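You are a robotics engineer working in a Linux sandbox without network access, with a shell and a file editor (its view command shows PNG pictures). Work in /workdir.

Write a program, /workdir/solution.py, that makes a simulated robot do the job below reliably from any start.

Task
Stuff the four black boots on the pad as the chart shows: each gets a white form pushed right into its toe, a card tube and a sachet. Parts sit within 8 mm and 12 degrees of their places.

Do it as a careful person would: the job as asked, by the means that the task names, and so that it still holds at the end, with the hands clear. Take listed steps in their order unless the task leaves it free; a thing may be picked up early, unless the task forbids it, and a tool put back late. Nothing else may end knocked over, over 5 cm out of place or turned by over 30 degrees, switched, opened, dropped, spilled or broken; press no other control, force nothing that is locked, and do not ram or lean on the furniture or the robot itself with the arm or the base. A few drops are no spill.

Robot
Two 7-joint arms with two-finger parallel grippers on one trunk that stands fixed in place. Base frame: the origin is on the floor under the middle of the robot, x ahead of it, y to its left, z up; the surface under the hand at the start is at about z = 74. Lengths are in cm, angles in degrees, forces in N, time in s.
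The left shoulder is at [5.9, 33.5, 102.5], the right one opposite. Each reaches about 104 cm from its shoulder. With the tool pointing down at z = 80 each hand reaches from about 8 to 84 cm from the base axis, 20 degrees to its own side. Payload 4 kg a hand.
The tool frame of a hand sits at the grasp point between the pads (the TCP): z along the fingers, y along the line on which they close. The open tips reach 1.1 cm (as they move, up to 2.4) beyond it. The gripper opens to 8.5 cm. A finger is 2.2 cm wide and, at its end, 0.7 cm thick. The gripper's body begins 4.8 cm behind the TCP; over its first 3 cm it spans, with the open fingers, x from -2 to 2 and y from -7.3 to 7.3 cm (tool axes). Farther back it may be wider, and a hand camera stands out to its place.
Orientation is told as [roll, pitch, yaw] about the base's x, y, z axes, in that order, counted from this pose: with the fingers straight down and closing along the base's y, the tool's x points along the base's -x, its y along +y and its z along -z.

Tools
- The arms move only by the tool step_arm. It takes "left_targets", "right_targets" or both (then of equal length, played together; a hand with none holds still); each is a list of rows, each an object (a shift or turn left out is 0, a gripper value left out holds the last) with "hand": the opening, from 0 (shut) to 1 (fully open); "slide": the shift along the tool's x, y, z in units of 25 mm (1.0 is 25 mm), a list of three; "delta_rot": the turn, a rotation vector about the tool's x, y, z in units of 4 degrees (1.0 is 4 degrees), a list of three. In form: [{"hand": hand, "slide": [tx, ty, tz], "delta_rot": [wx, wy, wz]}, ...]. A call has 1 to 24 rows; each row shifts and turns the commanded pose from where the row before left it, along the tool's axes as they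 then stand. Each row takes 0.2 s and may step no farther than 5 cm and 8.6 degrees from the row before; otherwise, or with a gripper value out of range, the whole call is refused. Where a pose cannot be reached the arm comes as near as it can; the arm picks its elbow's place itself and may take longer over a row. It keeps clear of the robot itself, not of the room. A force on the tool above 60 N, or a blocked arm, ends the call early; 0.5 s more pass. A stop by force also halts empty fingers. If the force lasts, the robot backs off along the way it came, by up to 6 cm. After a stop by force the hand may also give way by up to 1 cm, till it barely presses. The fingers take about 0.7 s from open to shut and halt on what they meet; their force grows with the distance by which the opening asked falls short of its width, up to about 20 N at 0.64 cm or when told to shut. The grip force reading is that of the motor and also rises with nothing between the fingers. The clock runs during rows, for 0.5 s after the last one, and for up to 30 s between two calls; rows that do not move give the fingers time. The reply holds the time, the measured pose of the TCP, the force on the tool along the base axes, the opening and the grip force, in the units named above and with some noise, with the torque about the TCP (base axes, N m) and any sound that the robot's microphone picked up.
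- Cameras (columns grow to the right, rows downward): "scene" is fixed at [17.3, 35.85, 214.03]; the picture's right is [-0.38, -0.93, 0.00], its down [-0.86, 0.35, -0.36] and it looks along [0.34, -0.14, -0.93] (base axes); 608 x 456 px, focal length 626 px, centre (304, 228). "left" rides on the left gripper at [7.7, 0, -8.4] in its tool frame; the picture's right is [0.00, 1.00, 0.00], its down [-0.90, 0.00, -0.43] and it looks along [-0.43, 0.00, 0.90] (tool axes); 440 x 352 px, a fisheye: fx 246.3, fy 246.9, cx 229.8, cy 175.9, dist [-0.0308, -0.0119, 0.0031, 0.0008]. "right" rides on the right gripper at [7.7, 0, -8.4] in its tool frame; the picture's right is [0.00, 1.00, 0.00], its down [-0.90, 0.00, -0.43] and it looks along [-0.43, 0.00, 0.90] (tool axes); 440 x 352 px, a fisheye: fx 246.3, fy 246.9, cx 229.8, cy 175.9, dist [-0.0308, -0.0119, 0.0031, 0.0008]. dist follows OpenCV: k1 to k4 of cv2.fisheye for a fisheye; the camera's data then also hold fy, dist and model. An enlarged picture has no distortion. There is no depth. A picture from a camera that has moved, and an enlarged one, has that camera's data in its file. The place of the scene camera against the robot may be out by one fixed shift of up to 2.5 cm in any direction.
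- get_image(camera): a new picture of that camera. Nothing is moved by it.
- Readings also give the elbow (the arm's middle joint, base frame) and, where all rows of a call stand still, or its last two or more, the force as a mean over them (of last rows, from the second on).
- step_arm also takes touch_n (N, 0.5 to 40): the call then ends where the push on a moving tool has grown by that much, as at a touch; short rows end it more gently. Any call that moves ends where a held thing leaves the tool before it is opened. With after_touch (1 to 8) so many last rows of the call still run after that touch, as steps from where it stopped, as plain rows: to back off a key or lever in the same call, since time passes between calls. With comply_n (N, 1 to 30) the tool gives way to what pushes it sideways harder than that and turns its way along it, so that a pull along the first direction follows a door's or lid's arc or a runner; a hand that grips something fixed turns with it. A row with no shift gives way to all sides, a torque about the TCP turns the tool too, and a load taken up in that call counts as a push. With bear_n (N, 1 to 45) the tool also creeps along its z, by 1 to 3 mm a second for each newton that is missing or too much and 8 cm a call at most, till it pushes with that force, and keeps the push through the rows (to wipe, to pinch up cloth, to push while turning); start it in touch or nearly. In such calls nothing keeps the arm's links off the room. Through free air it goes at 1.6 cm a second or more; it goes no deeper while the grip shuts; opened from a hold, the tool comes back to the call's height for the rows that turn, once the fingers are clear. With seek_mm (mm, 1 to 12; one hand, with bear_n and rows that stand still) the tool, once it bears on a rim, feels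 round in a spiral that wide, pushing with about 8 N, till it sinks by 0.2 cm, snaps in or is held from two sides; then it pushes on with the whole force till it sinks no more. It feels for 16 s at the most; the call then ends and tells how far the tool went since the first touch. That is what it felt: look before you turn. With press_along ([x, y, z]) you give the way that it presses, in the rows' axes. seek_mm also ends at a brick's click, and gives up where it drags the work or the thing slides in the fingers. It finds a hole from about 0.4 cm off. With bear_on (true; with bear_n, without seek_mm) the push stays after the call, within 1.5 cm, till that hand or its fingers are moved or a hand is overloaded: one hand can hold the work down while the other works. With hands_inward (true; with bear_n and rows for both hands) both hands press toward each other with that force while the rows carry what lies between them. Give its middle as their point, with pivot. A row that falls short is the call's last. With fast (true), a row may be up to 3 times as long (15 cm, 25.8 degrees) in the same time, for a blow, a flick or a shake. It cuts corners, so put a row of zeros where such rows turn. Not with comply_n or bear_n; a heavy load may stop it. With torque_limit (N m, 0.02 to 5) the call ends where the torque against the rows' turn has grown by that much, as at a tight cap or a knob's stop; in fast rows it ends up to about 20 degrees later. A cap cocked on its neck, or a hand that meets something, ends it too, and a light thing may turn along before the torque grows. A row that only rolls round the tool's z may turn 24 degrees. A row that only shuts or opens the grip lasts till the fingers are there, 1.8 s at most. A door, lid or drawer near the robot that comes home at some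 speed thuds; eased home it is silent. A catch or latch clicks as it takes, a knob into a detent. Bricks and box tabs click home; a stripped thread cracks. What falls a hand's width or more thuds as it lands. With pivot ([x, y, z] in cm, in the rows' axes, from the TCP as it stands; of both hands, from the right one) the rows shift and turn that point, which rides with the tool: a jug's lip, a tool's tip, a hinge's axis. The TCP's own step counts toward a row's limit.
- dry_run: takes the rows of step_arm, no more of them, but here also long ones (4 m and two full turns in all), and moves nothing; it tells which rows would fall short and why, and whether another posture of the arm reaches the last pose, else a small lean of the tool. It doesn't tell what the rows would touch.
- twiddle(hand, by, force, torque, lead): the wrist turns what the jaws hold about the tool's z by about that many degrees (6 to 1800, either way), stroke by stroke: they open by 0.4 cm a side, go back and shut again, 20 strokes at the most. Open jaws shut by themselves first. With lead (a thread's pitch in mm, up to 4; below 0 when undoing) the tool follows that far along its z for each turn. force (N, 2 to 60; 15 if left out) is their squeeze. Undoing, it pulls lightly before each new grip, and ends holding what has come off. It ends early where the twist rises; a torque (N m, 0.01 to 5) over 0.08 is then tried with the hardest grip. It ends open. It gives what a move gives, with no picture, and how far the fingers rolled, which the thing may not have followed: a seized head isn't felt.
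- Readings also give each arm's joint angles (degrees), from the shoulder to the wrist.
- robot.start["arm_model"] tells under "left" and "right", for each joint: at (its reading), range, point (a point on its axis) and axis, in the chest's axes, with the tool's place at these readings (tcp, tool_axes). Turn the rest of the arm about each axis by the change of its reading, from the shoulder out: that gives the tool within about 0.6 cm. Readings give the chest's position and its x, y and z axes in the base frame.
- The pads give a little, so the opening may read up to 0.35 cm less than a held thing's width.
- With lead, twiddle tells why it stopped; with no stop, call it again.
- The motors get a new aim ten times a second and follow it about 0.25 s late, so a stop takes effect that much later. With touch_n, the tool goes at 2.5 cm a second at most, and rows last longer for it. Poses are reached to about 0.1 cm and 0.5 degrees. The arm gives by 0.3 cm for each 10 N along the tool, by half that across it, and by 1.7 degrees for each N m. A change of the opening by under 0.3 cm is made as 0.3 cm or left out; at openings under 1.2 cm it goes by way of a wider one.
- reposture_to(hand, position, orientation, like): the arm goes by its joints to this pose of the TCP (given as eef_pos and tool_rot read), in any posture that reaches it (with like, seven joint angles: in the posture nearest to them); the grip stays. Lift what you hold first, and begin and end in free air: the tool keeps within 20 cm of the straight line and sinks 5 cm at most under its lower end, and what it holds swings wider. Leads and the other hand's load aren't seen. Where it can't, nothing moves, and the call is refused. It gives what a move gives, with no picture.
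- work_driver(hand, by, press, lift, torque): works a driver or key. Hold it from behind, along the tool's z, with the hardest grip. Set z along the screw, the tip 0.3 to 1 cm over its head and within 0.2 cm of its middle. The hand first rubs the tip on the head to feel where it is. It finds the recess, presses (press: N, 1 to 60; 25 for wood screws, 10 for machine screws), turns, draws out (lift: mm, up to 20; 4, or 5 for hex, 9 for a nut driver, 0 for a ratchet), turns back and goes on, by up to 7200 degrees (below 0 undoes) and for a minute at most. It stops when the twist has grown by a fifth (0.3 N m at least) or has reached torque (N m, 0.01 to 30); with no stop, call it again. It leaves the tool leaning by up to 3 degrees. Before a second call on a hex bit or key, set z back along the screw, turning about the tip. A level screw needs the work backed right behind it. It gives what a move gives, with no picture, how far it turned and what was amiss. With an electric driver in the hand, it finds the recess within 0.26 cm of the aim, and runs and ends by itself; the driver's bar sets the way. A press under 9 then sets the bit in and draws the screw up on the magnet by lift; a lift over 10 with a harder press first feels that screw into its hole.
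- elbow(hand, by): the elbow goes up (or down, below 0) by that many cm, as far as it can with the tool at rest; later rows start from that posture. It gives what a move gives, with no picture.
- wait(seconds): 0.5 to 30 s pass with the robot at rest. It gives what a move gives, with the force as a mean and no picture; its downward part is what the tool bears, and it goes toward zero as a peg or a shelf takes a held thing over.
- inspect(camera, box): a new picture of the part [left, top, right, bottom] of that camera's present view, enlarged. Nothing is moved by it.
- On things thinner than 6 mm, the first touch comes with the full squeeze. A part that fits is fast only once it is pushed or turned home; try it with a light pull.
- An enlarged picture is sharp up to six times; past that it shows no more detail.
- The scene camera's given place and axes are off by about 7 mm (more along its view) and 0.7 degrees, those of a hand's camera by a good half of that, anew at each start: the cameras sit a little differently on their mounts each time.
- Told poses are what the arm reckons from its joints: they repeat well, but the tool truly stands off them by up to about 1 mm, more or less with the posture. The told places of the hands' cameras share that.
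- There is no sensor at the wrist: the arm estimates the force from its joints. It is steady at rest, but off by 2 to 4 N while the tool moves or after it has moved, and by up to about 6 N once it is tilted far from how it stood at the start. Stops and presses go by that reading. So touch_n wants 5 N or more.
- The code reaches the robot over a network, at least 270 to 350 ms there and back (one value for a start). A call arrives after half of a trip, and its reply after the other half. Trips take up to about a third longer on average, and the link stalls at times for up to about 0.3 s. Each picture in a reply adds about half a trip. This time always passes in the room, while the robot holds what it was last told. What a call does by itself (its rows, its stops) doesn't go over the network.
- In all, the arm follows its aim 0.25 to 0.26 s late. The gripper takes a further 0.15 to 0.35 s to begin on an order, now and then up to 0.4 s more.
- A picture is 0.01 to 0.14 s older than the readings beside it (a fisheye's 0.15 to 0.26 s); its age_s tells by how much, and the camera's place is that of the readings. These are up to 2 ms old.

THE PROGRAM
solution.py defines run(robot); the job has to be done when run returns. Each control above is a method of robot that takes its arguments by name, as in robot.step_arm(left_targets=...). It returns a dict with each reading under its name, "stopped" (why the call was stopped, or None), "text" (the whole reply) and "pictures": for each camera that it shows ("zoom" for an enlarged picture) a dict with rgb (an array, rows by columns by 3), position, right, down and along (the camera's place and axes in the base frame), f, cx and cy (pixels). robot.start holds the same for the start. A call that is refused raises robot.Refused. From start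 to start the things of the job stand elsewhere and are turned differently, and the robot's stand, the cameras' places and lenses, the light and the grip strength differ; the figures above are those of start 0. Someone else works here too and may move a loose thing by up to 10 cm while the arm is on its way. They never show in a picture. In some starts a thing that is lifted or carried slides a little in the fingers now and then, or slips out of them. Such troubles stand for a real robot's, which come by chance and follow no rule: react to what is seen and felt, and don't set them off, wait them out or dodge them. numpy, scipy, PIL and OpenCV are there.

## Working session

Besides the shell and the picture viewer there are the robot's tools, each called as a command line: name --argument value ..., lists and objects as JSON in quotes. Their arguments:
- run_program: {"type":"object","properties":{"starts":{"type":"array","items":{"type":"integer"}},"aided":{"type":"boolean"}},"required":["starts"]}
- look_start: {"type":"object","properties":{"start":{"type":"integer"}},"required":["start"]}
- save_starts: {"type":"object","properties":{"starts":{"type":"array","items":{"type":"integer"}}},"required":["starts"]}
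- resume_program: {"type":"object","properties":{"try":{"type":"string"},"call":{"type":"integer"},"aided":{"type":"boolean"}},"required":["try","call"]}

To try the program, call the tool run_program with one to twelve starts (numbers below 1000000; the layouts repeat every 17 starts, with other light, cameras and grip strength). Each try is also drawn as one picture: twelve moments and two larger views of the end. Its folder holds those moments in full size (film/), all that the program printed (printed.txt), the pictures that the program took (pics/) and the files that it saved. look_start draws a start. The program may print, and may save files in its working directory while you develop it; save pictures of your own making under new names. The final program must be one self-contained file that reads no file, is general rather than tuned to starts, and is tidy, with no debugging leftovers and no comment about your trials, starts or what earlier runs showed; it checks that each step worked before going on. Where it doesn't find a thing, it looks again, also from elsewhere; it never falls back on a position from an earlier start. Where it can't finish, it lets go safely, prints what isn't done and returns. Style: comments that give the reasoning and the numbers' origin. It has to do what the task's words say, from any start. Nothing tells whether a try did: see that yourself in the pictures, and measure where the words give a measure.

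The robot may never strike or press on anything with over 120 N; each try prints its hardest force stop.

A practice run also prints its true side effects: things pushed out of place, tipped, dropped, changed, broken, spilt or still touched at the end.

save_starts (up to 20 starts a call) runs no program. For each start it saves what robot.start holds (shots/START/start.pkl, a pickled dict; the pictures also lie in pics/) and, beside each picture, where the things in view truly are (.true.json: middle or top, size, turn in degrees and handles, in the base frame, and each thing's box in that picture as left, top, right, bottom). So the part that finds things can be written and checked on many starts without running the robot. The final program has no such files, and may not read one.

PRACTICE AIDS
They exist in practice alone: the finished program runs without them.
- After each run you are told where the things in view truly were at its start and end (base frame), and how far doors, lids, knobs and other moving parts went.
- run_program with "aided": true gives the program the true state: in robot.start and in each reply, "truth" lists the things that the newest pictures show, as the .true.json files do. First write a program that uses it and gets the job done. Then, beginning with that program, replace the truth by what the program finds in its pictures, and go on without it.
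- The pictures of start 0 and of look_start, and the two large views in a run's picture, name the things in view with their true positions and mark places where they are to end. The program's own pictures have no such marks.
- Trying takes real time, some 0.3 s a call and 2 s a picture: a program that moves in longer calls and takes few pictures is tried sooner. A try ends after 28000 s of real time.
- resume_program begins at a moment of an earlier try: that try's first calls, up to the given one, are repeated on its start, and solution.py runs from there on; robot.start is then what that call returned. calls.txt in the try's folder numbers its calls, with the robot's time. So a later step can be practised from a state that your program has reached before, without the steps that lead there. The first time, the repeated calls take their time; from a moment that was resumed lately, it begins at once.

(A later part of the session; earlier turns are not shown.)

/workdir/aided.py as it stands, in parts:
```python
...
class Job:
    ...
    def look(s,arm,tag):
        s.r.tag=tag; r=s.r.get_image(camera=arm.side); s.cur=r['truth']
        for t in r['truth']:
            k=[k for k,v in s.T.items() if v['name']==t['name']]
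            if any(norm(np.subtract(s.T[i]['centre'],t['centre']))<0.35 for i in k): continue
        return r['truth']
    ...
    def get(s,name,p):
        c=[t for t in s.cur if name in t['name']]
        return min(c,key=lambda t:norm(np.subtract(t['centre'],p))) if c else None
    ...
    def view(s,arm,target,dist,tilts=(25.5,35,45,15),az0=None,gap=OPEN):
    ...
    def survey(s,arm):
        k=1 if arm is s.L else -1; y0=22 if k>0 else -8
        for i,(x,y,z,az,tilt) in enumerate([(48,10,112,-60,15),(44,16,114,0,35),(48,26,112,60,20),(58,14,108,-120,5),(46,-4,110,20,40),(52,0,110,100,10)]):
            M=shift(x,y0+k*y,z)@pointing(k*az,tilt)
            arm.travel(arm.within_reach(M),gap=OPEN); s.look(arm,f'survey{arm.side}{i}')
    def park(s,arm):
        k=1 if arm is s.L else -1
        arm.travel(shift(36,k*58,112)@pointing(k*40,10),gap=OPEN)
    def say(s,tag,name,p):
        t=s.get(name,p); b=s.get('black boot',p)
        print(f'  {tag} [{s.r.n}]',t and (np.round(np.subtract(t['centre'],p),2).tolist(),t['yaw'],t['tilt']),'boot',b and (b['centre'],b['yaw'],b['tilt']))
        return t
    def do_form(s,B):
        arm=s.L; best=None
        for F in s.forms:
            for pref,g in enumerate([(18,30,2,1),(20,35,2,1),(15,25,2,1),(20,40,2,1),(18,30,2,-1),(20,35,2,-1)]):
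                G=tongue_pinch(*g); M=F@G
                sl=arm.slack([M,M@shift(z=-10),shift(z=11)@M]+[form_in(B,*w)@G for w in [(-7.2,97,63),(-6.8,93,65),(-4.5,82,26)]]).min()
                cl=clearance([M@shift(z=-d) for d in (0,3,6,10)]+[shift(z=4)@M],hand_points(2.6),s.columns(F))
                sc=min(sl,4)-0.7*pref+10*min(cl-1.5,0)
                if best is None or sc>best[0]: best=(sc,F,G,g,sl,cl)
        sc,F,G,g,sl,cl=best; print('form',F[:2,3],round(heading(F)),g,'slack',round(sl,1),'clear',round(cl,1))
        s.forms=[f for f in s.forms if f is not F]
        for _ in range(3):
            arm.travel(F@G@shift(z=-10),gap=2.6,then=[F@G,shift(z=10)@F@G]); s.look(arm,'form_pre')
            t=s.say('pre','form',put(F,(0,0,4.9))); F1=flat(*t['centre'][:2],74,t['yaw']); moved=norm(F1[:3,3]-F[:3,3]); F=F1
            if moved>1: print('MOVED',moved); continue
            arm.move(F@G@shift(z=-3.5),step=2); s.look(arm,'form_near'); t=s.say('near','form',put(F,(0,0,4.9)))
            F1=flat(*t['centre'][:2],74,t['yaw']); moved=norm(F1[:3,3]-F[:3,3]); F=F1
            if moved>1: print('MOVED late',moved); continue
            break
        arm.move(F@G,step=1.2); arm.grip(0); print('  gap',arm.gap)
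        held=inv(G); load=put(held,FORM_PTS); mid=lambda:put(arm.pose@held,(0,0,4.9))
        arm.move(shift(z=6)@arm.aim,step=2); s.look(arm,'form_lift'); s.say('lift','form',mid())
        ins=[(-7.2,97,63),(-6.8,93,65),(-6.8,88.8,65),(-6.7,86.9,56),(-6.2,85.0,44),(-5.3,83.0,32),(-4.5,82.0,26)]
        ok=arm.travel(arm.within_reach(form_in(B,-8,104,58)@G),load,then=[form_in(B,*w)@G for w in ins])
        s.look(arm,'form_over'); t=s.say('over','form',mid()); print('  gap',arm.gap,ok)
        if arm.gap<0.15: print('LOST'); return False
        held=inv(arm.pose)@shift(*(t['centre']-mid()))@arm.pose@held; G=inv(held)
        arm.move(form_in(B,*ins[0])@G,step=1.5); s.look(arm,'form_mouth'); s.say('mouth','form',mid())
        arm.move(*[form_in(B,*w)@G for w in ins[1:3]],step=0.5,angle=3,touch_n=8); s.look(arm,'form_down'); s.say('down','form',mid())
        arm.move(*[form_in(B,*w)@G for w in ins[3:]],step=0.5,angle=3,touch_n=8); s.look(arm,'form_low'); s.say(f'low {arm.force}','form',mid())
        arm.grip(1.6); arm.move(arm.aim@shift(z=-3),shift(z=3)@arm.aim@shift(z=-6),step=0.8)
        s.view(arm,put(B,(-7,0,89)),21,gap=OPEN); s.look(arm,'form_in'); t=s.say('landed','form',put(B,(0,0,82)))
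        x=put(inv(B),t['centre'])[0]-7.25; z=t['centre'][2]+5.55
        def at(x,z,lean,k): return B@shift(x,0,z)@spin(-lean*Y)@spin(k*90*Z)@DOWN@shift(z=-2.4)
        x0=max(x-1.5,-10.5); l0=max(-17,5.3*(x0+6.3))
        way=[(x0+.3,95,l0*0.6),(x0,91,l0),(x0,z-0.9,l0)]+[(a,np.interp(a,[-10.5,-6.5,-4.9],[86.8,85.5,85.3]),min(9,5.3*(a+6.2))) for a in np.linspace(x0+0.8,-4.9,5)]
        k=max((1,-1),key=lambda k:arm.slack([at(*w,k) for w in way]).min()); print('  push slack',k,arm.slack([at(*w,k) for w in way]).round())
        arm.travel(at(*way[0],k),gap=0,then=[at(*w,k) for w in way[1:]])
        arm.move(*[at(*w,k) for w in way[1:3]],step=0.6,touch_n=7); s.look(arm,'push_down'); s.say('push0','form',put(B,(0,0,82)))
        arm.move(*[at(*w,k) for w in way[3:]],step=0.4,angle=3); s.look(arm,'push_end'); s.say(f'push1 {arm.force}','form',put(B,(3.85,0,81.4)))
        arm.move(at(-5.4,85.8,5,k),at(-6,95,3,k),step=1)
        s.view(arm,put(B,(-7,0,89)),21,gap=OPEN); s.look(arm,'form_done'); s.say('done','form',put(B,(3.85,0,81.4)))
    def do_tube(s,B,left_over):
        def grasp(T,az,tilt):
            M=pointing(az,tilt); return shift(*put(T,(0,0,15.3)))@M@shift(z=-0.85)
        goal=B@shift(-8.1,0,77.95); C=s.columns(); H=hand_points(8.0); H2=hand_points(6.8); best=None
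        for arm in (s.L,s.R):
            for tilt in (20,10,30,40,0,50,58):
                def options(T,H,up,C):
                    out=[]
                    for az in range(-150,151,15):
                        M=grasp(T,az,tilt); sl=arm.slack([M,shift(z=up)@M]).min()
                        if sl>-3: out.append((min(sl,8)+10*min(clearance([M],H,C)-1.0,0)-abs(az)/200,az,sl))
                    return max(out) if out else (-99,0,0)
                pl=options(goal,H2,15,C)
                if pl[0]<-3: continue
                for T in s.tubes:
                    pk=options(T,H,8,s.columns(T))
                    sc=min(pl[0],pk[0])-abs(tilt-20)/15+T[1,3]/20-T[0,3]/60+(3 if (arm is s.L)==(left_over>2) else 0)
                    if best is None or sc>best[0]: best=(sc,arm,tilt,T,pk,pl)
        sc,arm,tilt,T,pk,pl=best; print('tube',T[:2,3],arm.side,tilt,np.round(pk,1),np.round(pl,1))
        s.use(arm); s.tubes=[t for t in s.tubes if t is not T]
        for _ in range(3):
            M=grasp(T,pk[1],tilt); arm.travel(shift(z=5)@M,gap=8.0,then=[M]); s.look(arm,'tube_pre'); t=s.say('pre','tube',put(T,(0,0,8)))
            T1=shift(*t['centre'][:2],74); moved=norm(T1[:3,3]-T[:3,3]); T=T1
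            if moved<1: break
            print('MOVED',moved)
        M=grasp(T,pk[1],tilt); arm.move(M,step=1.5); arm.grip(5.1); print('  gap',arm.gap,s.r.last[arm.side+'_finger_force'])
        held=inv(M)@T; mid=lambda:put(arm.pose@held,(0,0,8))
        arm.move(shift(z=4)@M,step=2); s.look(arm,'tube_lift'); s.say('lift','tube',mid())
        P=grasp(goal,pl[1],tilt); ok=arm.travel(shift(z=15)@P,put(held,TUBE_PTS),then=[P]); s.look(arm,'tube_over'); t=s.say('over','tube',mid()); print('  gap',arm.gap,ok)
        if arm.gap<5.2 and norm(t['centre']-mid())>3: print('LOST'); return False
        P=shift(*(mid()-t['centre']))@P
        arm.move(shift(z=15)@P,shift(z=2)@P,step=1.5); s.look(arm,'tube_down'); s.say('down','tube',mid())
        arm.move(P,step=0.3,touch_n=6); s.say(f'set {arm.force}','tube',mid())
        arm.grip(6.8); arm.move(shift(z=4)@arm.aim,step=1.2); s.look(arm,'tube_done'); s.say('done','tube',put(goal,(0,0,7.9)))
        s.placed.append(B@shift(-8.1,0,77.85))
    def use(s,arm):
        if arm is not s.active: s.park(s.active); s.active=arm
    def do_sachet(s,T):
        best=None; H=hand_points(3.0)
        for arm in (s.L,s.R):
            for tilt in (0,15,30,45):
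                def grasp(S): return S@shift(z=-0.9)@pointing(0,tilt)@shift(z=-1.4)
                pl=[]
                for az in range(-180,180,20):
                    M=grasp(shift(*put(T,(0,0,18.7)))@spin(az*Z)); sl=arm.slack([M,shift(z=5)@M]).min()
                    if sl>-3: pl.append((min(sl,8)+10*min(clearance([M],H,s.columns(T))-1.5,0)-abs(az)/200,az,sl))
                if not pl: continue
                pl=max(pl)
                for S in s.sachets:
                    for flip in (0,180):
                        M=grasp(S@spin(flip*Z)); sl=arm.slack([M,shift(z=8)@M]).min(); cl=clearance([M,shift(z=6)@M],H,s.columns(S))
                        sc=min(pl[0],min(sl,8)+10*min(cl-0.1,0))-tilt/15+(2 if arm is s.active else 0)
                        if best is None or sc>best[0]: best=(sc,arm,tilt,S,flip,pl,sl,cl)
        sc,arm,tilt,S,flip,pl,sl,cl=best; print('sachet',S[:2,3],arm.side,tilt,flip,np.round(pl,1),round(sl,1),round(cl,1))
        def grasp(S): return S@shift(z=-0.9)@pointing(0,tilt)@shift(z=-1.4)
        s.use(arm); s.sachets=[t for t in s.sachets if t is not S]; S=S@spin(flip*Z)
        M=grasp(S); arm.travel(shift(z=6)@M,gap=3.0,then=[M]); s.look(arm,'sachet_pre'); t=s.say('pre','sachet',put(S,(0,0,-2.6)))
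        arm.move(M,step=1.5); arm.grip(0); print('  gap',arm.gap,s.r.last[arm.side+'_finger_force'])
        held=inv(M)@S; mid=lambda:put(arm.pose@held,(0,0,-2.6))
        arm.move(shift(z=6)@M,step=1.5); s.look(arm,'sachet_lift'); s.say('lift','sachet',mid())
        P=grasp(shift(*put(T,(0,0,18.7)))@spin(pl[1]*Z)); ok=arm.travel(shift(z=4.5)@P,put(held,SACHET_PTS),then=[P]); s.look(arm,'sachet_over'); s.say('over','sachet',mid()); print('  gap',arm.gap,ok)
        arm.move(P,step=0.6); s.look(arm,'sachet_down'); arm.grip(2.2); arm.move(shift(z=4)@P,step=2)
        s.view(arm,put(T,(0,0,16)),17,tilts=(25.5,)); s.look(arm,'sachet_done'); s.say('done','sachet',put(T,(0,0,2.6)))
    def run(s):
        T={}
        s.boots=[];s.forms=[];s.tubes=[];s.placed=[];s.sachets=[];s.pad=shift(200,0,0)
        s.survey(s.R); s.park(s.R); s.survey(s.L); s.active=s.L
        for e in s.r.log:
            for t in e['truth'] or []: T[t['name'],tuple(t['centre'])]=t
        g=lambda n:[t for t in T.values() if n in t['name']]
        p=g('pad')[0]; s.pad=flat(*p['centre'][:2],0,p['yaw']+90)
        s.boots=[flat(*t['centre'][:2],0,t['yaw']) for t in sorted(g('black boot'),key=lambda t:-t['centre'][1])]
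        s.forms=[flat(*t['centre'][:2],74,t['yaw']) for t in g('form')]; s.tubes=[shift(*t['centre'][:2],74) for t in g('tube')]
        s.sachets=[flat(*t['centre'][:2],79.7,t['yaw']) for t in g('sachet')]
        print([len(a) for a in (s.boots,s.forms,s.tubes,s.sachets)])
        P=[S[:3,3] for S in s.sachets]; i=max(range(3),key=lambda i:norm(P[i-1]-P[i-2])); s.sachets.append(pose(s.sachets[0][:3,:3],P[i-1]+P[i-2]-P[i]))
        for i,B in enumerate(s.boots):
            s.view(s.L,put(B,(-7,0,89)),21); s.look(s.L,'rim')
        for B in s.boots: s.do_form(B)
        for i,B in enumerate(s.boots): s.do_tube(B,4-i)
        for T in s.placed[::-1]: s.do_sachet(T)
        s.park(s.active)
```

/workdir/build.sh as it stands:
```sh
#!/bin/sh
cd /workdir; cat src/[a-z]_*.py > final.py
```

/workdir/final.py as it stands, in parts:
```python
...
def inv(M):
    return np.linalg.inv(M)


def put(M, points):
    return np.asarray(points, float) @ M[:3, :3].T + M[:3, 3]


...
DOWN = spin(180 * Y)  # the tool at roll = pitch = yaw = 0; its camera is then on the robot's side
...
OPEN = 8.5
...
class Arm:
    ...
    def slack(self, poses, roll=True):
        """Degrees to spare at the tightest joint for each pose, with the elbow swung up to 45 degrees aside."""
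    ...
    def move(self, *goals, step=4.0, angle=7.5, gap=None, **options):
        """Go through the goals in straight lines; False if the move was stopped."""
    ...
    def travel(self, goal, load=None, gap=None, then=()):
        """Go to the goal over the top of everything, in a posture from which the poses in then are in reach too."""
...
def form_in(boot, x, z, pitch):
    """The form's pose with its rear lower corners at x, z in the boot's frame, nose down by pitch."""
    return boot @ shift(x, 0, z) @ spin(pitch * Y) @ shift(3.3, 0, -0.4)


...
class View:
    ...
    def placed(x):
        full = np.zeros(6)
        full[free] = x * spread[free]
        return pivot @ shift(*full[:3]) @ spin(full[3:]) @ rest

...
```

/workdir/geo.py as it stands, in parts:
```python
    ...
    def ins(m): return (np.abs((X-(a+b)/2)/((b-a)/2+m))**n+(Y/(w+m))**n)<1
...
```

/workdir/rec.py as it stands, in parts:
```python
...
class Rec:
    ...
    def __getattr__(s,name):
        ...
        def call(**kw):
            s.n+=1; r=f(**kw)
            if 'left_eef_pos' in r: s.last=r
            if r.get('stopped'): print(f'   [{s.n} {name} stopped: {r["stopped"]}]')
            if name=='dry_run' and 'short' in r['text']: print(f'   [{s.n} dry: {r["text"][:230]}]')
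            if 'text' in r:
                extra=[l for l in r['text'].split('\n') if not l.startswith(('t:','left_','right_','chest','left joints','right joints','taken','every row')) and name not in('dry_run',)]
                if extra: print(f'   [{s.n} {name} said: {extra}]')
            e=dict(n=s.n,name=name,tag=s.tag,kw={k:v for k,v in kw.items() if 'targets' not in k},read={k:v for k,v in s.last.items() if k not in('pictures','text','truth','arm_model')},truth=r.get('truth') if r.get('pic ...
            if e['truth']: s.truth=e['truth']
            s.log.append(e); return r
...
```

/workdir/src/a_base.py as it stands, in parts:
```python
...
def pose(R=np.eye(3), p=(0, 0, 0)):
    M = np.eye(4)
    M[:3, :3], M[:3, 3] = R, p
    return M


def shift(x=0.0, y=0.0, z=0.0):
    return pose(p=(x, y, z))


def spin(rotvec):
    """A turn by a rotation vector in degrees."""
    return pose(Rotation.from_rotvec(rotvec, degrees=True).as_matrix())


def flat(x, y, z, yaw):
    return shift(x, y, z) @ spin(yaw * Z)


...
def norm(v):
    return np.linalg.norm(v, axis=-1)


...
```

View /workdir/v/a.png

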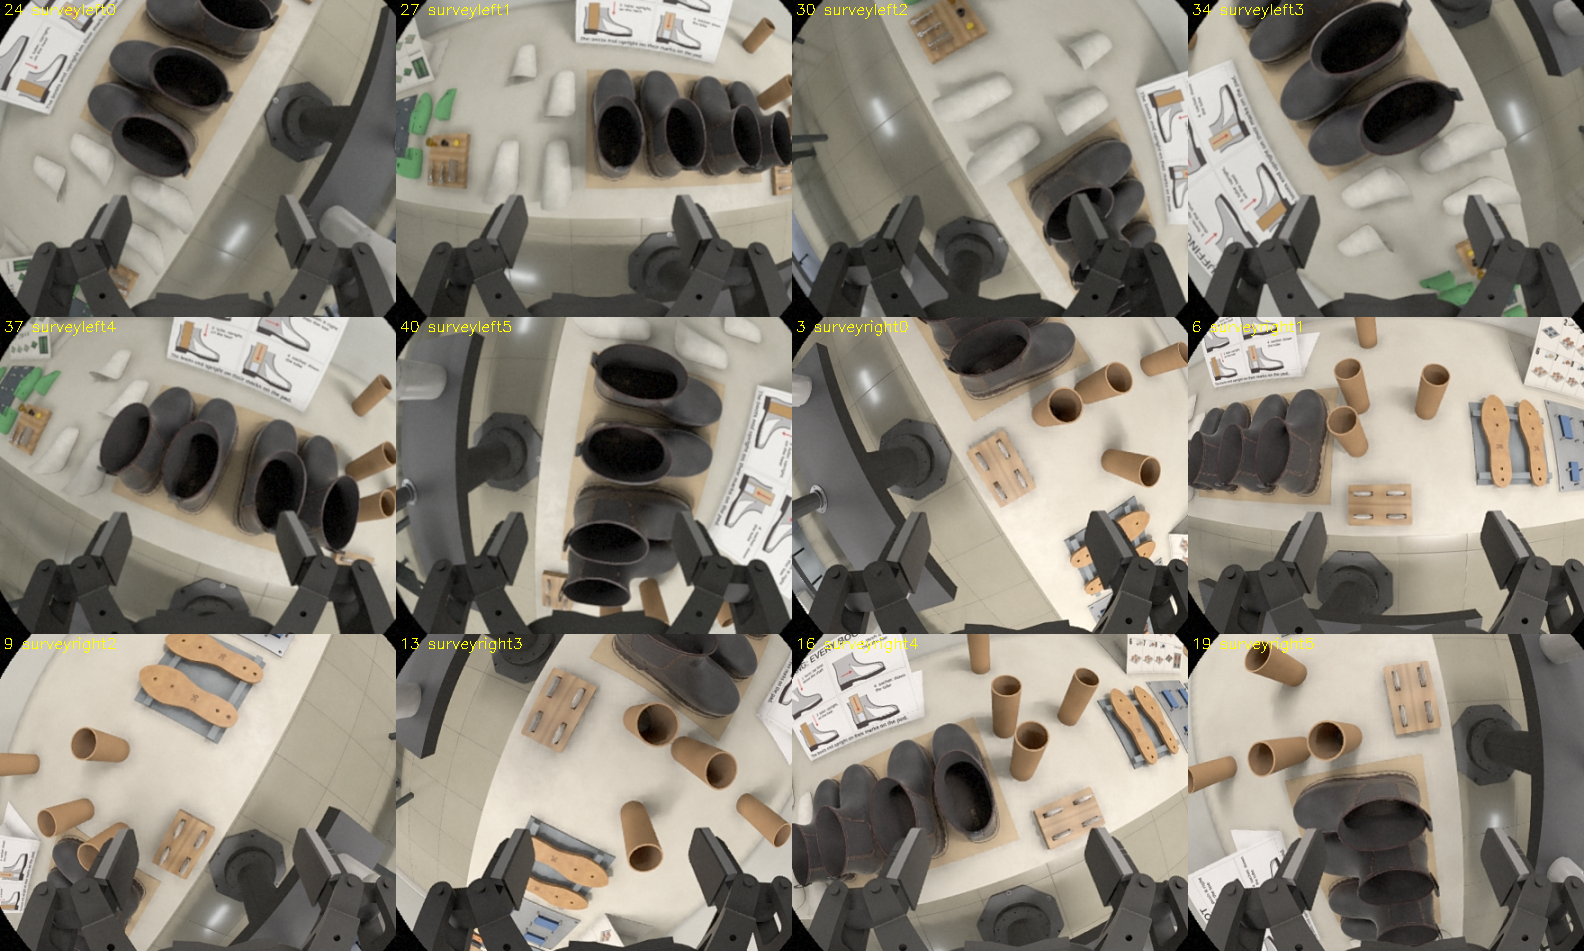

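```bash
cd /workdir && python - <<'EOF'
import re
s=open('aided.py').read()
s=s.replace("ins=[(-7.2,97,63),(-6.8,93,65),(-6.8,88.8,65),(-6.7,86.9,56),(-6.2,85.0,44),(-5.3,83.0,32),(-4.5,82.0,26)]",
"ins=[(-10,98,64),(-9.5,96,64),(-8.6,94,64),(-7.7,92,64),(-7.3,90,64),(-7.0,88.6,63),(-6.5,86.9,56),(-5.9,85.0,44),(-5.0,83.0,32),(-4.3,82.0,26)]")
s=s.replace("form_in(B,-8,104,58)@G","form_in(B,-10,104,58)@G")
s=s.replace("for w in ins[1:3]]","for w in ins[1:6]]").replace("for w in ins[3:]]","for w in ins[6:]]")
s=s.replace("[(-7.2,97,63),(-6.8,93,65),(-4.5,82,26)]","[(-10,98,64),(-7.7,92,64),(-4.3,82,26)]")
a=s.index("        s.view(arm,put(B,(-7,0,89)),21,gap=OPEN); s.look(arm,'form_in')"); b=s.index("    def do_tube")
s=s[:a]+'''        def at(x,z,lean,k): return B@shift(x,0,z)@spin(-lean*Y)@spin(k*90*Z)@DOWN@shift(z=-2.4)
        for attempt in range(4):
            s.view(arm,put(B,(-7,0,89)),21,gap=OPEN); s.look(arm,'form_in'); t=s.say('inboot','form',put(B,(0,0,82))); B=s.boot(B)
            c=put(inv(B),t['centre'])
            if abs(c[1])>2 or t['tilt']>15: print('ODD',t); return False
            if c[0]>3.5: return True
            x=c[0]-7.25-0.1*max(0,c[0]+2); z=np.interp(x,[-10.2,-8.8,-6.5,-3.9],[87.7,87.15,86.4,85.95])
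            x0=max(x-1.5,-10.9); l0=max(-21,5.3*(x0+6.3))
            way=[(x0+.3,95,l0*0.6),(x0,91,l0),(x0,z-0.9,l0)]+[(a,np.interp(a,[-10.5,-6.5,-4.9],[86.8,85.5,85.3]),min(9,5.3*(a+6.2))) for a in np.linspace(x0+0.8,-4.9,5)]
            k=max((1,-1),key=lambda k:arm.slack([at(*w,k) for w in way]).min()); print('  push slack',k,arm.slack([at(*w,k) for w in way]).min().round())
            arm.travel(at(*way[0],k),gap=0,then=[at(*w,k) for w in way[1:]])
            arm.move(*[at(*w,k) for w in way[1:3]],step=0.6,touch_n=7); print('  tip',put(inv(B)@arm.pose,(0,0,2.4)).round(2),'wanted',np.round(way[2],2))
            arm.move(*[at(*w,k) for w in way[3:]],step=0.4,angle=3); print('  pushed',arm.force)
            arm.move(at(-5.4,85.8,5,k),at(-6,95,3,k),step=1)
        return False
    def boot(s,B):
        t=s.get('black boot',put(B,(0,0,84.2)))
        if t is None: return B
        B1=flat(*t['centre'][:2],0,t['yaw']); d=norm(B1[:3,3]-B[:3,3])
        if d>5: return B
        if d>0.3: print('BOOT MOVED',d,t)
        B[:]=B1; return B
    def lost(s,arm,what):
        print('LOST',what,'t',s.r.last['t'],arm.pose[:3,3]); s.r.tag='lost'
        s.park(arm); s.r.tag='lost'; r=s.r.get_image(camera='scene')
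        for t in r['truth']:
            if what in t['name']: print('   ',t)
        return False
'''+s[b:]
s=s.replace("if arm.gap<0.15: print('LOST'); return False","if arm.gap<0.15: return s.lost(arm,'form')")
s=s.replace("if arm.gap<5.2 and norm(t['centre']-mid())>3: print('LOST'); return False","if t is None or norm(t['centre']-mid())>3: return s.lost(arm,'tube')")
s=s.replace("s.look(arm,'form_lift'); s.say('lift','form',mid())","s.look(arm,'form_lift'); s.say('lift','form',mid())\n        if arm.gap<0.15: return s.lost(arm,'form')")
s=s.replace("s.look(arm,'form_mouth'); s.say('mouth','form',mid())","s.look(arm,'form_mouth'); s.say('mouth','form',mid()); B=s.boot(B)\n        if arm.gap<0.15: return s.lost(arm,'form')")
s=s.replace("s.look(arm,'form_down'); s.say('down','form',mid())","pass")
s=s.replace("        held=inv(arm.pose)@shift(*(t['centre']-mid()))","        B=s.boot(B); held=inv(arm.pose)@shift(*(t['centre']-mid()))")
s=s.replace("s.look(arm,'tube_down'); s.say('down','tube',mid())","pass")
s=s.replace("        s.placed.append(B@shift(-8.1,0,77.85))","        s.placed.append(B@shift(-8.1,0,77.85)); return True")
s=s.replace("s.look(arm,'sachet_down'); ","")
s=s.replace("print('  gap',arm.gap,ok)\n        arm.move(P,step=0.6)","print('  gap',arm.gap,ok)\n        if arm.gap<0.15: return s.lost(arm,'sachet')\n        arm.move(P,step=0.6)")
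s=s.replace("t=s.say('pre','sachet',put(S,(0,0,-2.6)))","t=s.say('pre','sachet',put(S,(0,0,-2.6)))")
a=s.index("        for i,B in enumerate(s.boots):\n            s.view(s.L"); 
s=s[:a]+'''        for x in (-12,11): s.view(s.L,put(s.pad,(x,38,76)),40); s.look(s.L,'forms')
        for i,B in enumerate(s.boots):
            s.view(s.L,put(B,(-7,0,89)),21); s.look(s.L,'rim')
        done=[B for B in s.boots if s.do_form(B)]
        for i,B in enumerate(done): s.do_tube(B,4-i)
        s.use(s.R); s.view(s.R,np.mean([S[:3,3] for S in s.sachets],0),26); s.look(s.R,'rack'); print([t['centre'] for t in s.cur if 'sachet' in t['name']],[S[:2,3] for S in s.sachets])
        for T in s.placed[::-1]: s.do_sachet(T)
        s.park(s.active)
'''
s=s.replace("        s.survey(s.R); s.park(s.R)","        s.survey(s.R); s.view(s.R,(80,-18,86),36); s.look(s.R,'tubes'); s.park(s.R)")
s=s.replace("s.pad=shift(200,0,0)","s.pad=shift(200,0,0)")
open('aided.py','w').write(s)
r=open('rec.py').read()
r=r.replace("if extra: print","extra=[l for l in extra if not l.startswith('stopped')]\n                if extra: print").replace("{r[\"stopped\"]}]","{r[\"stopped\"][:90]}]")
open('rec.py','w').write(r)
EOF
./build.sh; python -c "import aided"
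```

```text
(no output)
```

run_program --starts '[1,2,3,4]' --aided true

```text
start 1: the program ran to its end; ended at 620 s after 319 calls; force stops 0; side effects: none; picture: runs/013_start1/film.png
truly, at the start (base frame, cm): marked boot pad middle [53.9, 26.7, 74.2], turned -91.0 degrees; left black boot middle [54.0, 44.9, 84.2], turned -1.0 degrees; right black boot middle [53.9, 33.7, 84.2], turned -1.0 degrees; left black boot middle [53.7, 19.7, 84.2], turned -1.0 degrees; right black boot middle [53.6, 8.5, 84.2], turned -1.0 degrees; white shoe form middle [41.8, 58.9, 78.9], turned -2.0 degrees; card tube middle [49.7, -7.9, 82.0], turned -117.0 degrees; silica gel sachet middle [35.8, -7.7, 77.1], turned -92.0 degrees; white shoe form middle [41.2, 73.1, 78.9], turned -19.0 degrees; card tube middle [70.1, -25.4, 82.0], turned -46.0 degrees; silica gel sachet middle [35.5, -14.9, 77.1], turned -92.0 degrees; white shoe form middle [62.5, 58.8, 78.9], turned 1.0 degrees; card tube middle [72.5, -12.2, 82.0], turned 126.0 degrees; silica gel sachet middle [40.7, -7.9, 77.1], turned -92.0 degrees; white shoe form middle [64.9, 69.8, 78.9], turned 19.0 degrees; card tube middle [61.5, -8.0, 82.0], turned -68.0 degrees
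truly, at the end (base frame, cm): marked boot pad middle [53.9, 26.6, 74.2], turned -91.0 degrees; left black boot middle [53.9, 44.7, 84.2], turned 1.0 degrees; right black boot middle [53.9, 33.7, 84.2], turned -1.0 degrees; left black boot middle [53.7, 19.5, 84.2], turned 1.0 degrees; right black boot middle [53.7, 8.5, 84.2], turned -1.0 degrees; white shoe form middle [57.7, 44.8, 81.4], turned 0.0 degrees; card tube middle [46.1, 44.5, 85.7], turned -118.0 degrees; white shoe form middle [57.5, 8.3, 81.4], turned 1.0 degrees; card tube middle [45.8, 8.5, 85.7], turned -45.0 degrees; white shoe form middle [57.7, 33.4, 81.4], turned 1.0 degrees; card tube middle [45.9, 19.4, 85.7], turned 156.0 degrees; white shoe form middle [57.5, 19.5, 81.4], turned 0.0 degrees; card tube middle [45.9, 33.9, 85.7], turned -68.0 degrees; silica gel sachet middle [46.0, 44.6, 80.3], turned 2.0 degrees; left sole middle [52.5, -50.9, 76.7], turned 0.0 degrees; sole rest middle [52.2, -45.0, 75.1], turned -90.0 degrees
 [230] ([0.2, 0.04, -0.15], 156.0, 2) boot ([53.7, 19.5, 84.2], 1.0, 0)
tube [ 70.1 -25.4] right 10 [ 8.   0.  37.7] [ 7.9  0.  26.7]
  pre [233] ([0.0, 0.0, 0.0], -46.0, 0) boot ([53.6, 8.5, 84.2], -1.0, 0)
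  gap 5.35 7.9
  lift [237] ([-0.02, -0.01, -0.01], -46.0, 0) boot ([53.6, 8.5, 84.2], -1.0, 0)
  over [240] ([0.08, -0.06, -0.06], -46.0, 0) boot ([53.6, 8.5, 84.2], -1.0, 0)
  gap 5.35 True
  set [-0.3  0.2  3. ] [242] ([0.35, 10.74, -0.35], 156.0, 2) boot ([53.6, 8.5, 84.2], -1.0, 0)
  done [245] ([0.2, -0.14, -0.15], -45.0, 1) boot ([53.6, 8.5, 84.2], -1.0, 0)
[[35.8, -7.7, 77.1], [35.5, -14.9, 77.1], [40.7, -7.9, 77.1]] [array([35.8, -7.7]), array([ 35.5, -14.9]), array([40.7, -7.9]), array([ 40.4, -15.1])]
sachet [35.8 -7.7] right 0 0 [ 8.   0.  27.6] 25.1 0.4
  pre [252] ([0.0, 0.0, -0.0], -92.0, 0) boot ([53.6, 8.5, 84.2], -1.0, 0)
  gap 0.76 40.0
  lift [256] ([-0.04, -0.04, 0.09], -92.0, 0) boot ([53.6, 8.5, 84.2], -1.0, 0)
  over [259] ([-0.09, -0.07, 0.06], 0.0, 1) boot ([53.6, 8.5, 84.2], -1.0, 0)
  gap 0.76 True
   [261 step_arm said: ['heard: thud']]
  done [265] ([-0.0, -0.04, -0.15], 0.0, 1) boot ([53.6, 8.5, 84.2], -1.0, 0)
sachet [ 35.5 -14.9] right 15 0 [ 8.   0.  26.5] 24.6 0.3
  pre [269] ([0.0, 0.0, -0.0], -92.0, 0) boot ([53.6, 8.5, 84.2], -1.0, 0)
  gap 0.76 40.2
  lift [273] ([-0.03, -0.06, -0.01], -92.0, 0) boot ([53.6, 8.5, 84.2], -1.0, 0)
  over [276] ([-0.13, -0.05, -0.01], 0.0, 0) boot ([53.7, 19.5, 84.2], 1.0, 0)
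  gap 0.76 True
   [278 step_arm said: ['heard: thud']]
  done [282] ([0.2, -0.06, -0.15], 0.0, 2) boot ([53.7, 19.5, 84.2], 1.0, 0)
sachet [40.7 -7.9] left 0 0 [ 8.   0.  39.6] 53.5 3.8
  pre [288] ([0.0, 0.0, -0.0], -92.0, 0) boot ([53.6, 8.5, 84.2], -1.0, 0)
  gap 0.76 40.0
  lift [292] ([-0.05, -0.02, -0.09], -92.0, 1) boot ([53.6, 8.5, 84.2], -1.0, 0)
  over [295] ([-0.03, -0.07, -0.0], 0.0, 0) boot ([53.9, 33.7, 84.2], -1.0, 0)
  gap 0.76 True
   [297 step_arm said: ['heard: thud']]
  done [301] ([0.2, -0.04, -0.15], 0.0, 1) boot ([53.9, 33.7, 84.2], -1.0, 0)
sachet [ 40.4 -15.1] left 0 0 [ 8.   0.  41.3] 46.5 3.9
  pre [304] ([5.1, 23.7, 3.2], 0.0, 1) boot ([53.6, 8.5, 84.2], -1.0, 0)
  gap 0.76 40.0
  lift [308] ([5.05, 23.76, -2.87], 0.0, 1) boot ([53.6, 8.5, 84.2], -1.0, 0)
  over [311] ([0.02, -10.83, -18.04], 0.0, 1) boot ([53.9, 44.7, 84.2], 1.0, 0)
  gap 0.76 True
   [313 step_arm said: ['heard: thud']]
  done [317] ([0.2, -10.76, -0.15], 0.0, 1) boot ([53.9, 44.7, 84.2], 1.0, 0)
cpu 4.7 calls 319

start 2: the program ran to its end; ended at 341 s after 178 calls; force stops 0; side effects: none; picture: runs/013_start2/film.png
truly, at the start (base frame, cm): marked boot pad middle [52.2, 16.2, 74.2], turned -94.0 degrees; left black boot middle [53.5, 34.3, 84.2], turned -4.0 degrees; right black boot middle [52.6, 23.2, 84.2], turned -4.0 degrees; left black boot middle [51.5, 9.2, 84.2], turned -4.0 degrees; right black boot middle [50.7, -2.0, 84.2], turned -4.0 degrees; white shoe form middle [40.5, 48.5, 78.9], turned -7.0 degrees; card tube middle [56.0, -20.3, 82.0], turned -129.0 degrees; silica gel sachet middle [42.3, -16.2, 77.1], turned -89.0 degrees; white shoe form middle [42.0, 58.7, 78.9], turned -5.0 degrees; card tube middle [53.7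, -36.7, 82.0], turned -65.0 degrees; silica gel sachet middle [42.4, -23.3, 77.1], turned -89.0 degrees; white shoe form middle [62.5, 48.4, 78.9], turned -6.0 degrees; card tube middle [66.3, -17.5, 82.0], turned -128.0 degrees; silica gel sachet middle [47.3, -16.1, 77.1], turned -89.0 degrees; white shoe form middle [65.4, 62.1, 78.9], turned 16.0 degrees; card tube middle [62.8, -29.7, 82.0], turned 161.0 degrees
truly, at the end (base frame, cm): marked boot pad middle [52.2, 16.1, 74.2], turned -94.0 degrees; left black boot middle [53.5, 34.1, 84.2], turned -3.0 degrees; right black boot middle [52.7, 23.1, 84.2], turned -4.0 degrees; left black boot middle [51.4, 8.9, 84.2], turned -2.0 degrees; right black boot middle [50.7, -2.0, 84.2], turned -4.0 degrees; white shoe form middle [57.2, 34.0, 81.4], turned -4.0 degrees; card tube middle [56.0, -20.3, 82.0], turned -129.0 degrees; silica gel sachet middle [42.3, -16.2, 77.1], turned -89.0 degrees; white shoe form middle [56.6, 22.7, 81.4], turned -3.0 degrees; card tube middle [53.7, -36.7, 82.0], turned -65.0 degrees; silica gel sachet middle [42.4, -23.3, 77.1], turned -89.0 degrees; white shoe form middle [48.9, -1.9, 82.0], turned -3.0 degrees; card tube middle [66.3, -17.5, 82.0], turned -128.0 degrees; silica gel sachet middle [47.3, -16.1, 77.1], turned -89.0 degrees; white shoe form middle [55.2, 8.8, 81.4], turned -3.0 degrees; card tube middle [62.8, -29.7, 82.0], turned 161.0 degrees
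']]
  pre [157] ([0.0, 0.0, 0.0], -6.0, 3) boot ([53.5, 34.1, 84.2], -3.0, 0)
   [158 step_arm said: ['head pan, tilt: [9.6, 53.2]']]
  near [159] ([0.0, 0.0, 0.0], -6.0, 3) boot ([53.5, 34.1, 84.2], -3.0, 0)
   [160 step_arm said: ['head pan, tilt: [9.6, 53.2]']]
   [161 step_arm said: ['head pan, tilt: [9.6, 53.2]']]
  gap 0.67
   [162 step_arm said: ['head pan, tilt: [9.6, 53.2]']]
  lift [163] ([0.01, 0.07, 0.09], -5.0, 3) boot ([53.5, 34.1, 84.2], -3.0, 0)
   [165 step_arm said: ['head pan, tilt: [9.6, 53.2]']]
  over [166] ([-0.05, -0.07, -0.06], -3.0, 55) boot ([50.7, -2.0, 84.2], -4.0, 0)
  gap 0.67 True
   [167 step_arm said: ['head pan, tilt: [9.6, 53.2]']]
  mouth [168] ([-0.07, -0.02, 0.06], -3.0, 61) boot ([50.7, -2.0, 84.2], -4.0, 0)
   [169 step_arm said: ['head pan, tilt: [9.6, 53.2]']]
   [170 step_arm said: ['head pan, tilt: [9.6, 53.2]']]
  low [-0.8  1.2  1.2] [171] ([-0.1, -0.02, 0.03], -3.0, 24) boot ([50.7, -2.0, 84.2], -4.0, 0)
   [172 step_arm said: ['head pan, tilt: [9.6, 53.2]']]
   [173 step_arm said: ['head pan, tilt: [9.6, 53.2]']]
   [175 step_arm said: ['head pan, tilt: [9.6, 53.2]']]
  inboot [176] ([-1.8, 0.1, 0.0], -3.0, 5) boot ([50.7, -2.0, 84.2], -4.0, 0)
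  push slack -1 26.0
   [177 dry: left hand would fall short: row 11, 12, 13, 14, 15, 16, 17, 18, 19, 20, 21, 22, 23, 24 (row 11: joint 1 at its end (1 is at the shoulder); short by 0.3 cm and 3.0 degrees; another posture of the arm reaches the last pose)]
   [178 dry: left hand would fall short: row 12, 13, 14, 15, 16, 17, 18, 19, 20, 21, 22, 23, 24 (row 12: joint 1 at its end (1 is at the shoulder); short by 0.1 cm and 7.0 degrees; another posture of the arm reaches the last pose)]
Traceback (most recent call last):
  File "/workdir/rec.py", line 24, in drive
    try: fn(r)
         ~~^^^
  File "solution.py", line 4, in <lambda>
    def run(robot): drive(robot,lambda r:aided.Job(r).run())
                                         ~~~~~~~~~~~~~~~~^^
  File "/workdir/aided.py", line 193, in run
    done=[B for B in s.boots if s.do_form(B)]
                                ~~~~~~~~~^^^
  File "/workdir/aided.py", line 95, in do_form
    arm.travel(at(*way[0],k),gap=0,then=[at(*w,k) for w in way[1:]])
    ~~~~~~~~~~^^^^^^^^^^^^^^^^^^^^^^^^^^^^^^^^^^^^^^^^^^^^^^^^^^^^^^
  File "/workdir/final.py", line 244, in travel
    raise Trouble(f"the {self.side} arm finds no way to {goal[:3, 3].round()}")
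final.Trouble: the left arm finds no way to [41. -1. 97.]

cpu 1.7 calls 178

start 3: the program ran to its end; ended at 341 s after 176 calls; force stops 0; side effects: none; picture: runs/013_start3/film.png
truly, at the start (base frame, cm): marked boot pad middle [49.9, 15.7, 74.2], turned -88.0 degrees; left black boot middle [49.3, 33.8, 84.2], turned 2.0 degrees; right black boot middle [49.6, 22.7, 84.2], turned 2.0 degrees; left black boot middle [50.0, 8.6, 84.2], turned 2.0 degrees; right black boot middle [50.3, -2.5, 84.2], turned 2.0 degrees; white shoe form middle [42.0, 47.6, 78.9], turned 7.0 degrees; card tube middle [54.2, -16.6, 82.0], turned -111.0 degrees; silica gel sachet middle [39.4, -17.9, 77.1], turned -102.0 degrees; white shoe form middle [42.4, 62.3, 78.9], turned -1.0 degrees; card tube middle [63.4, -31.1, 82.0], turned -89.0 degrees; silica gel sachet middle [38.0, -25.0, 77.1], turned -102.0 degrees; white shoe form middle [65.0, 47.4, 78.9], turned -2.0 degrees; card tube middle [71.7, -10.7, 82.0], turned 166.0 degrees; silica gel sachet middle [44.3, -18.9, 77.1], turned -102.0 degrees; white shoe form middle [68.8, 60.9, 78.9], turned 4.0 degrees; card tube middle [73.7, -20.0, 82.0], turned 107.0 degrees
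truly, at the end (base frame, cm): marked boot pad middle [49.9, 15.6, 74.2], turned -88.0 degrees; left black boot middle [49.3, 33.7, 84.2], turned 2.0 degrees; right black boot middle [49.6, 22.6, 84.2], turned 2.0 degrees; left black boot middle [50.0, 8.4, 84.2], turned 3.0 degrees; right black boot middle [50.4, -2.6, 84.2], turned 1.0 degrees; white shoe form middle [48.5, -2.6, 82.0], turned 3.0 degrees; card tube middle [54.2, -16.6, 82.0], turned -111.0 degrees; silica gel sachet middle [39.4, -17.9, 77.1], turned -102.0 degrees; white shoe form middle [53.2, 33.9, 81.4], turned 1.0 degrees; card tube middle [63.4, -31.1, 82.0], turned -89.0 degrees; silica gel sachet middle [38.0, -25.0, 77.1], turned -102.0 degrees; white shoe form middle [53.5, 22.6, 81.4], turned 3.0 degrees; card tube middle [71.7, -10.7, 82.0], turned 166.0 degrees; silica gel sachet middle [44.3, -18.9, 77.1], turned -102.0 degrees; white shoe form middle [53.8, 8.6, 81.4], turned 3.0 degrees; card tube middle [73.7, -20.0, 82.0], turned 107.0 degrees
, 8.6, 84.2], 2.0, 0)
  gap 0.68 True
  mouth [136] ([-0.02, -0.09, -0.05], 5.0, 62) boot ([50.0, 8.6, 84.2], 2.0, 0)
  low [ 0.9 -1.3  0.1] [139] ([-0.09, -0.05, -0.16], 4.0, 24) boot ([49.9, 8.4, 84.2], 3.0, 0)
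  inboot [144] ([-1.3, -0.1, -0.1], 4.0, 5) boot ([49.9, 8.4, 84.2], 3.0, 0)
  push slack 1 34.0
   [147 step_arm stopped: stopped in row 16 (left hand): the force on the tool changed by as much as was asked; the ]
  tip [-1.005e+01 -3.000e-02  8.690e+01] wanted [-10.02  86.16 -19.74]
  pushed [-0.2 -1.9  0. ]
  inboot [152] ([3.9, 0.2, -0.6], 3.0, 3) boot ([50.0, 8.4, 84.2], 3.0, 0)
form [42.  47.6] 7 (20, 35, 2, 1) slack 6.2 clear 5.9
  pre [155] ([0.0, 0.0, 0.0], 7.0, 3) boot ([49.3, 33.7, 84.2], 2.0, 0)
  near [157] ([0.0, 0.0, 0.0], 7.0, 3) boot ([49.3, 33.7, 84.2], 2.0, 0)
  gap 0.68
  lift [161] ([0.04, 0.06, -0.07], 8.0, 3) boot ([49.3, 33.7, 84.2], 2.0, 0)
  over [164] ([0.01, 0.1, 0.01], 4.0, 55) boot ([50.3, -2.6, 84.2], 2.0, 0)
  gap 0.68 True
  mouth [166] ([0.02, 0.01, -0.01], 4.0, 61) boot ([50.3, -2.6, 84.2], 2.0, 0)
  low [ 1.4 -2.8  0.1] [169] ([-0.01, -0.02, -0.06], 3.0, 24) boot ([50.3, -2.6, 84.2], 2.0, 0)
  inboot [174] ([-1.8, 0.0, 0.0], 3.0, 5) boot ([50.4, -2.6, 84.2], 1.0, 0)
  push slack 1 27.0
   [175 dry: left hand would fall short: row 7, 8, 9, 10, 18, 19, 20, 21 (row 7: joint 1 at its end (1 is at the shoulder); short by 0.2 cm and 6.0 degrees; another posture of the arm reaches the last pose)]
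   [176 dry: left hand would fall short: row 10, 11, 12, 13, 14, 15, 16, 17, 18, 19, 20, 21, 22, 23, 24 (row 10: joint 1, 7 at its end (1 is at the shoulder); short by 0.3 cm and 9.0 degrees; another posture of the arm reaches the last pose)]
Traceback (most recent call last):
  File "/workdir/rec.py", line 24, in drive
    try: fn(r)
         ~~^^^
  File "solution.py", line 4, in <lambda>
    def run(robot): drive(robot,lambda r:aided.Job(r).run())
                                         ~~~~~~~~~~~~~~~~^^
  File "/workdir/aided.py", line 193, in run
    done=[B for B in s.boots if s.do_form(B)]
                                ~~~~~~~~~^^^
  File "/workdir/aided.py", line 95, in do_form
    arm.travel(at(*way[0],k),gap=0,then=[at(*w,k) for w in way[1:]])
    ~~~~~~~~~~^^^^^^^^^^^^^^^^^^^^^^^^^^^^^^^^^^^^^^^^^^^^^^^^^^^^^^
  File "/workdir/final.py", line 244, in travel
    raise Trouble(f"the {self.side} arm finds no way to {goal[:3, 3].round()}")
final.Trouble: the left arm finds no way to [41. -3. 97.]

cpu 1.7 calls 176

start 4: the program ran to its end; ended at 363 s after 185 calls; force stops 0; side effects: none; picture: runs/013_start4/film.png
truly, at the start (base frame, cm): marked boot pad middle [48.4, 22.3, 74.2], turned -89.0 degrees; left black boot middle [48.1, 40.4, 84.2], turned 1.0 degrees; right black boot middle [48.3, 29.3, 84.2], turned 1.0 degrees; left black boot middle [48.4, 15.2, 84.2], turned 1.0 degrees; right black boot middle [48.6, 4.1, 84.2], turned 1.0 degrees; white shoe form middle [34.6, 53.0, 78.9], turned 3.0 degrees; card tube middle [51.8, -14.0, 82.0], turned -74.0 degrees; silica gel sachet middle [29.6, -11.7, 77.1], turned -78.0 degrees; white shoe form middle [36.8, 63.8, 78.9], turned -9.0 degrees; card tube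 middle [54.9, -26.0, 82.0], turned 41.0 degrees; silica gel sachet middle [31.0, -18.8, 77.1], turned -78.0 degrees; white shoe form middle [55.4, 53.1, 78.9], turned -2.0 degrees; card tube middle [60.2, -8.5, 82.0], turned 77.0 degrees; silica gel sachet middle [34.4, -10.7, 77.1], turned -78.0 degrees; white shoe form middle [67.6, 63.1, 78.9], turned -1.0 degrees; card tube middle [73.5, -14.4, 82.0], turned -43.0 degrees
truly, at the end (base frame, cm): marked boot pad middle [48.5, 22.2, 74.2], turned -89.0 degrees; left black boot middle [48.0, 40.1, 84.2], turned 3.0 degrees; right black boot middle [48.3, 29.2, 84.2], turned 1.0 degrees; left black boot middle [48.5, 15.1, 84.2], turned 1.0 degrees; right black boot middle [48.7, 4.0, 84.2], turned 1.0 degrees; white shoe form middle [51.8, 40.3, 81.4], turned 2.0 degrees; card tube middle [51.8, -14.0, 82.0], turned -74.0 degrees; silica gel sachet middle [29.6, -11.7, 77.1], turned -78.0 degrees; white shoe form middle [52.2, 29.1, 81.4], turned 2.0 degrees; card tube middle [54.9, -26.0, 82.0], turned 41.0 degrees; silica gel sachet middle [31.0, -18.8, 77.1], turned -78.0 degrees; white shoe form middle [52.2, 15.2, 81.4], turned 1.0 degrees; card tube middle [60.2, -8.5, 82.0], turned 77.0 degrees; silica gel sachet middle [34.4, -10.7, 77.1], turned -78.0 degrees; white shoe form middle [52.5, 4.0, 81.4], turned 1.0 degrees; card tube middle [73.5, -14.4, 82.0], turned -43.0 degrees
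], 1.0, 0)
  push slack 1 27.0
  tip [-1.034e+01  5.000e-02  8.627e+01] wanted [-10.3   86.25 -21.  ]
  pushed [ 0.   1.1 -0.7]
  inboot [152] ([3.7, 0.1, -0.6], 1.0, 2) boot ([48.4, 15.1, 84.2], 1.0, 0)
form [67.6 63.1] -1 (18, 30, 2, 1) slack 3.9 clear 5.9
  pre [155] ([0.0, 0.0, 0.0], -1.0, 3) boot ([48.0, 40.2, 84.2], 3.0, 0)
  near [157] ([0.0, 0.0, 0.0], -1.0, 3) boot ([48.0, 40.2, 84.2], 3.0, 0)
  gap 0.68
  lift [161] ([0.03, -0.03, 0.06], 0.0, 3) boot ([48.0, 40.2, 84.2], 3.0, 0)
  over [165] ([-0.14, 0.04, 0.02], 3.0, 55) boot ([48.6, 4.0, 84.2], 1.0, 0)
  gap 0.68 True
  mouth [167] ([0.05, 0.01, -0.05], 3.0, 61) boot ([48.6, 4.0, 84.2], 1.0, 0)
  low [ 0.2  0.8 -2.4] [170] ([-0.12, 0.02, -0.02], 2.0, 24) boot ([48.7, 4.0, 84.2], 1.0, 0)
  inboot [175] ([-1.8, 0.0, 0.0], 2.0, 5) boot ([48.7, 4.0, 84.2], 1.0, 0)
  push slack 1 32.0
   [178 step_arm stopped: stopped in row 15 (left hand): the force on the tool changed by as much as was asked; the ]
  tip [-1.073e+01 -1.000e-02  8.698e+01] wanted [-10.66  86.39 -21.  ]
  pushed [ 0.6  0.5 -0.8]
  inboot [183] ([3.8, 0.0, -0.6], 1.0, 3) boot ([48.7, 4.0, 84.2], 1.0, 0)
tube [60.2 -8.5] left 10 [ 8.   0.  20.5] [ 7.9  0.  18.6]
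   [184 dry: left hand would fall short: row 6, 7, 8, 9, 11, 12 (row 6: joint 1 at its end (1 is at the shoulder); short by 2.0 cm and 3.0 degrees; another posture of the arm reaches the last pose)]
   [185 dry: left hand would fall short: row 13, 14, 15, 16, 17, 18, 19, 20, 21, 22, 23, 24 (row 13: joint 1 at its end (1 is at the shoulder); short by 1.7 cm and 23.0 degrees; another posture of the arm reaches the last pose)]
Traceback (most recent call last):
  File "/workdir/rec.py", line 24, in drive
    try: fn(r)
         ~~^^^
  File "solution.py", line 4, in <lambda>
    def run(robot): drive(robot,lambda r:aided.Job(r).run())
                                         ~~~~~~~~~~~~~~~~^^
  File "/workdir/aided.py", line 194, in run
    for i,B in enumerate(done): s.do_tube(B,4-i)
                                ~~~~~~~~~^^^^^^^
  File "/workdir/aided.py", line 134, in do_tube
    M=grasp(T,pk[1],tilt); arm.travel(shift(z=5)@M,gap=8.0,then=[M]); s.look(arm,'tube_pre'); t=s.say('pre','tube',put(T,(0,0,8)))
                           ~~~~~~~~~~^^^^^^^^^^^^^^^^^^^^^^^^^^^^^^^
  File "/workdir/final.py", line 244, in travel
    raise Trouble(f"the {self.side} arm finds no way to {goal[:3, 3].round()}")
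final.Trouble: the left arm finds no way to [60. -8. 95.]

cpu 2.2 calls 185
```

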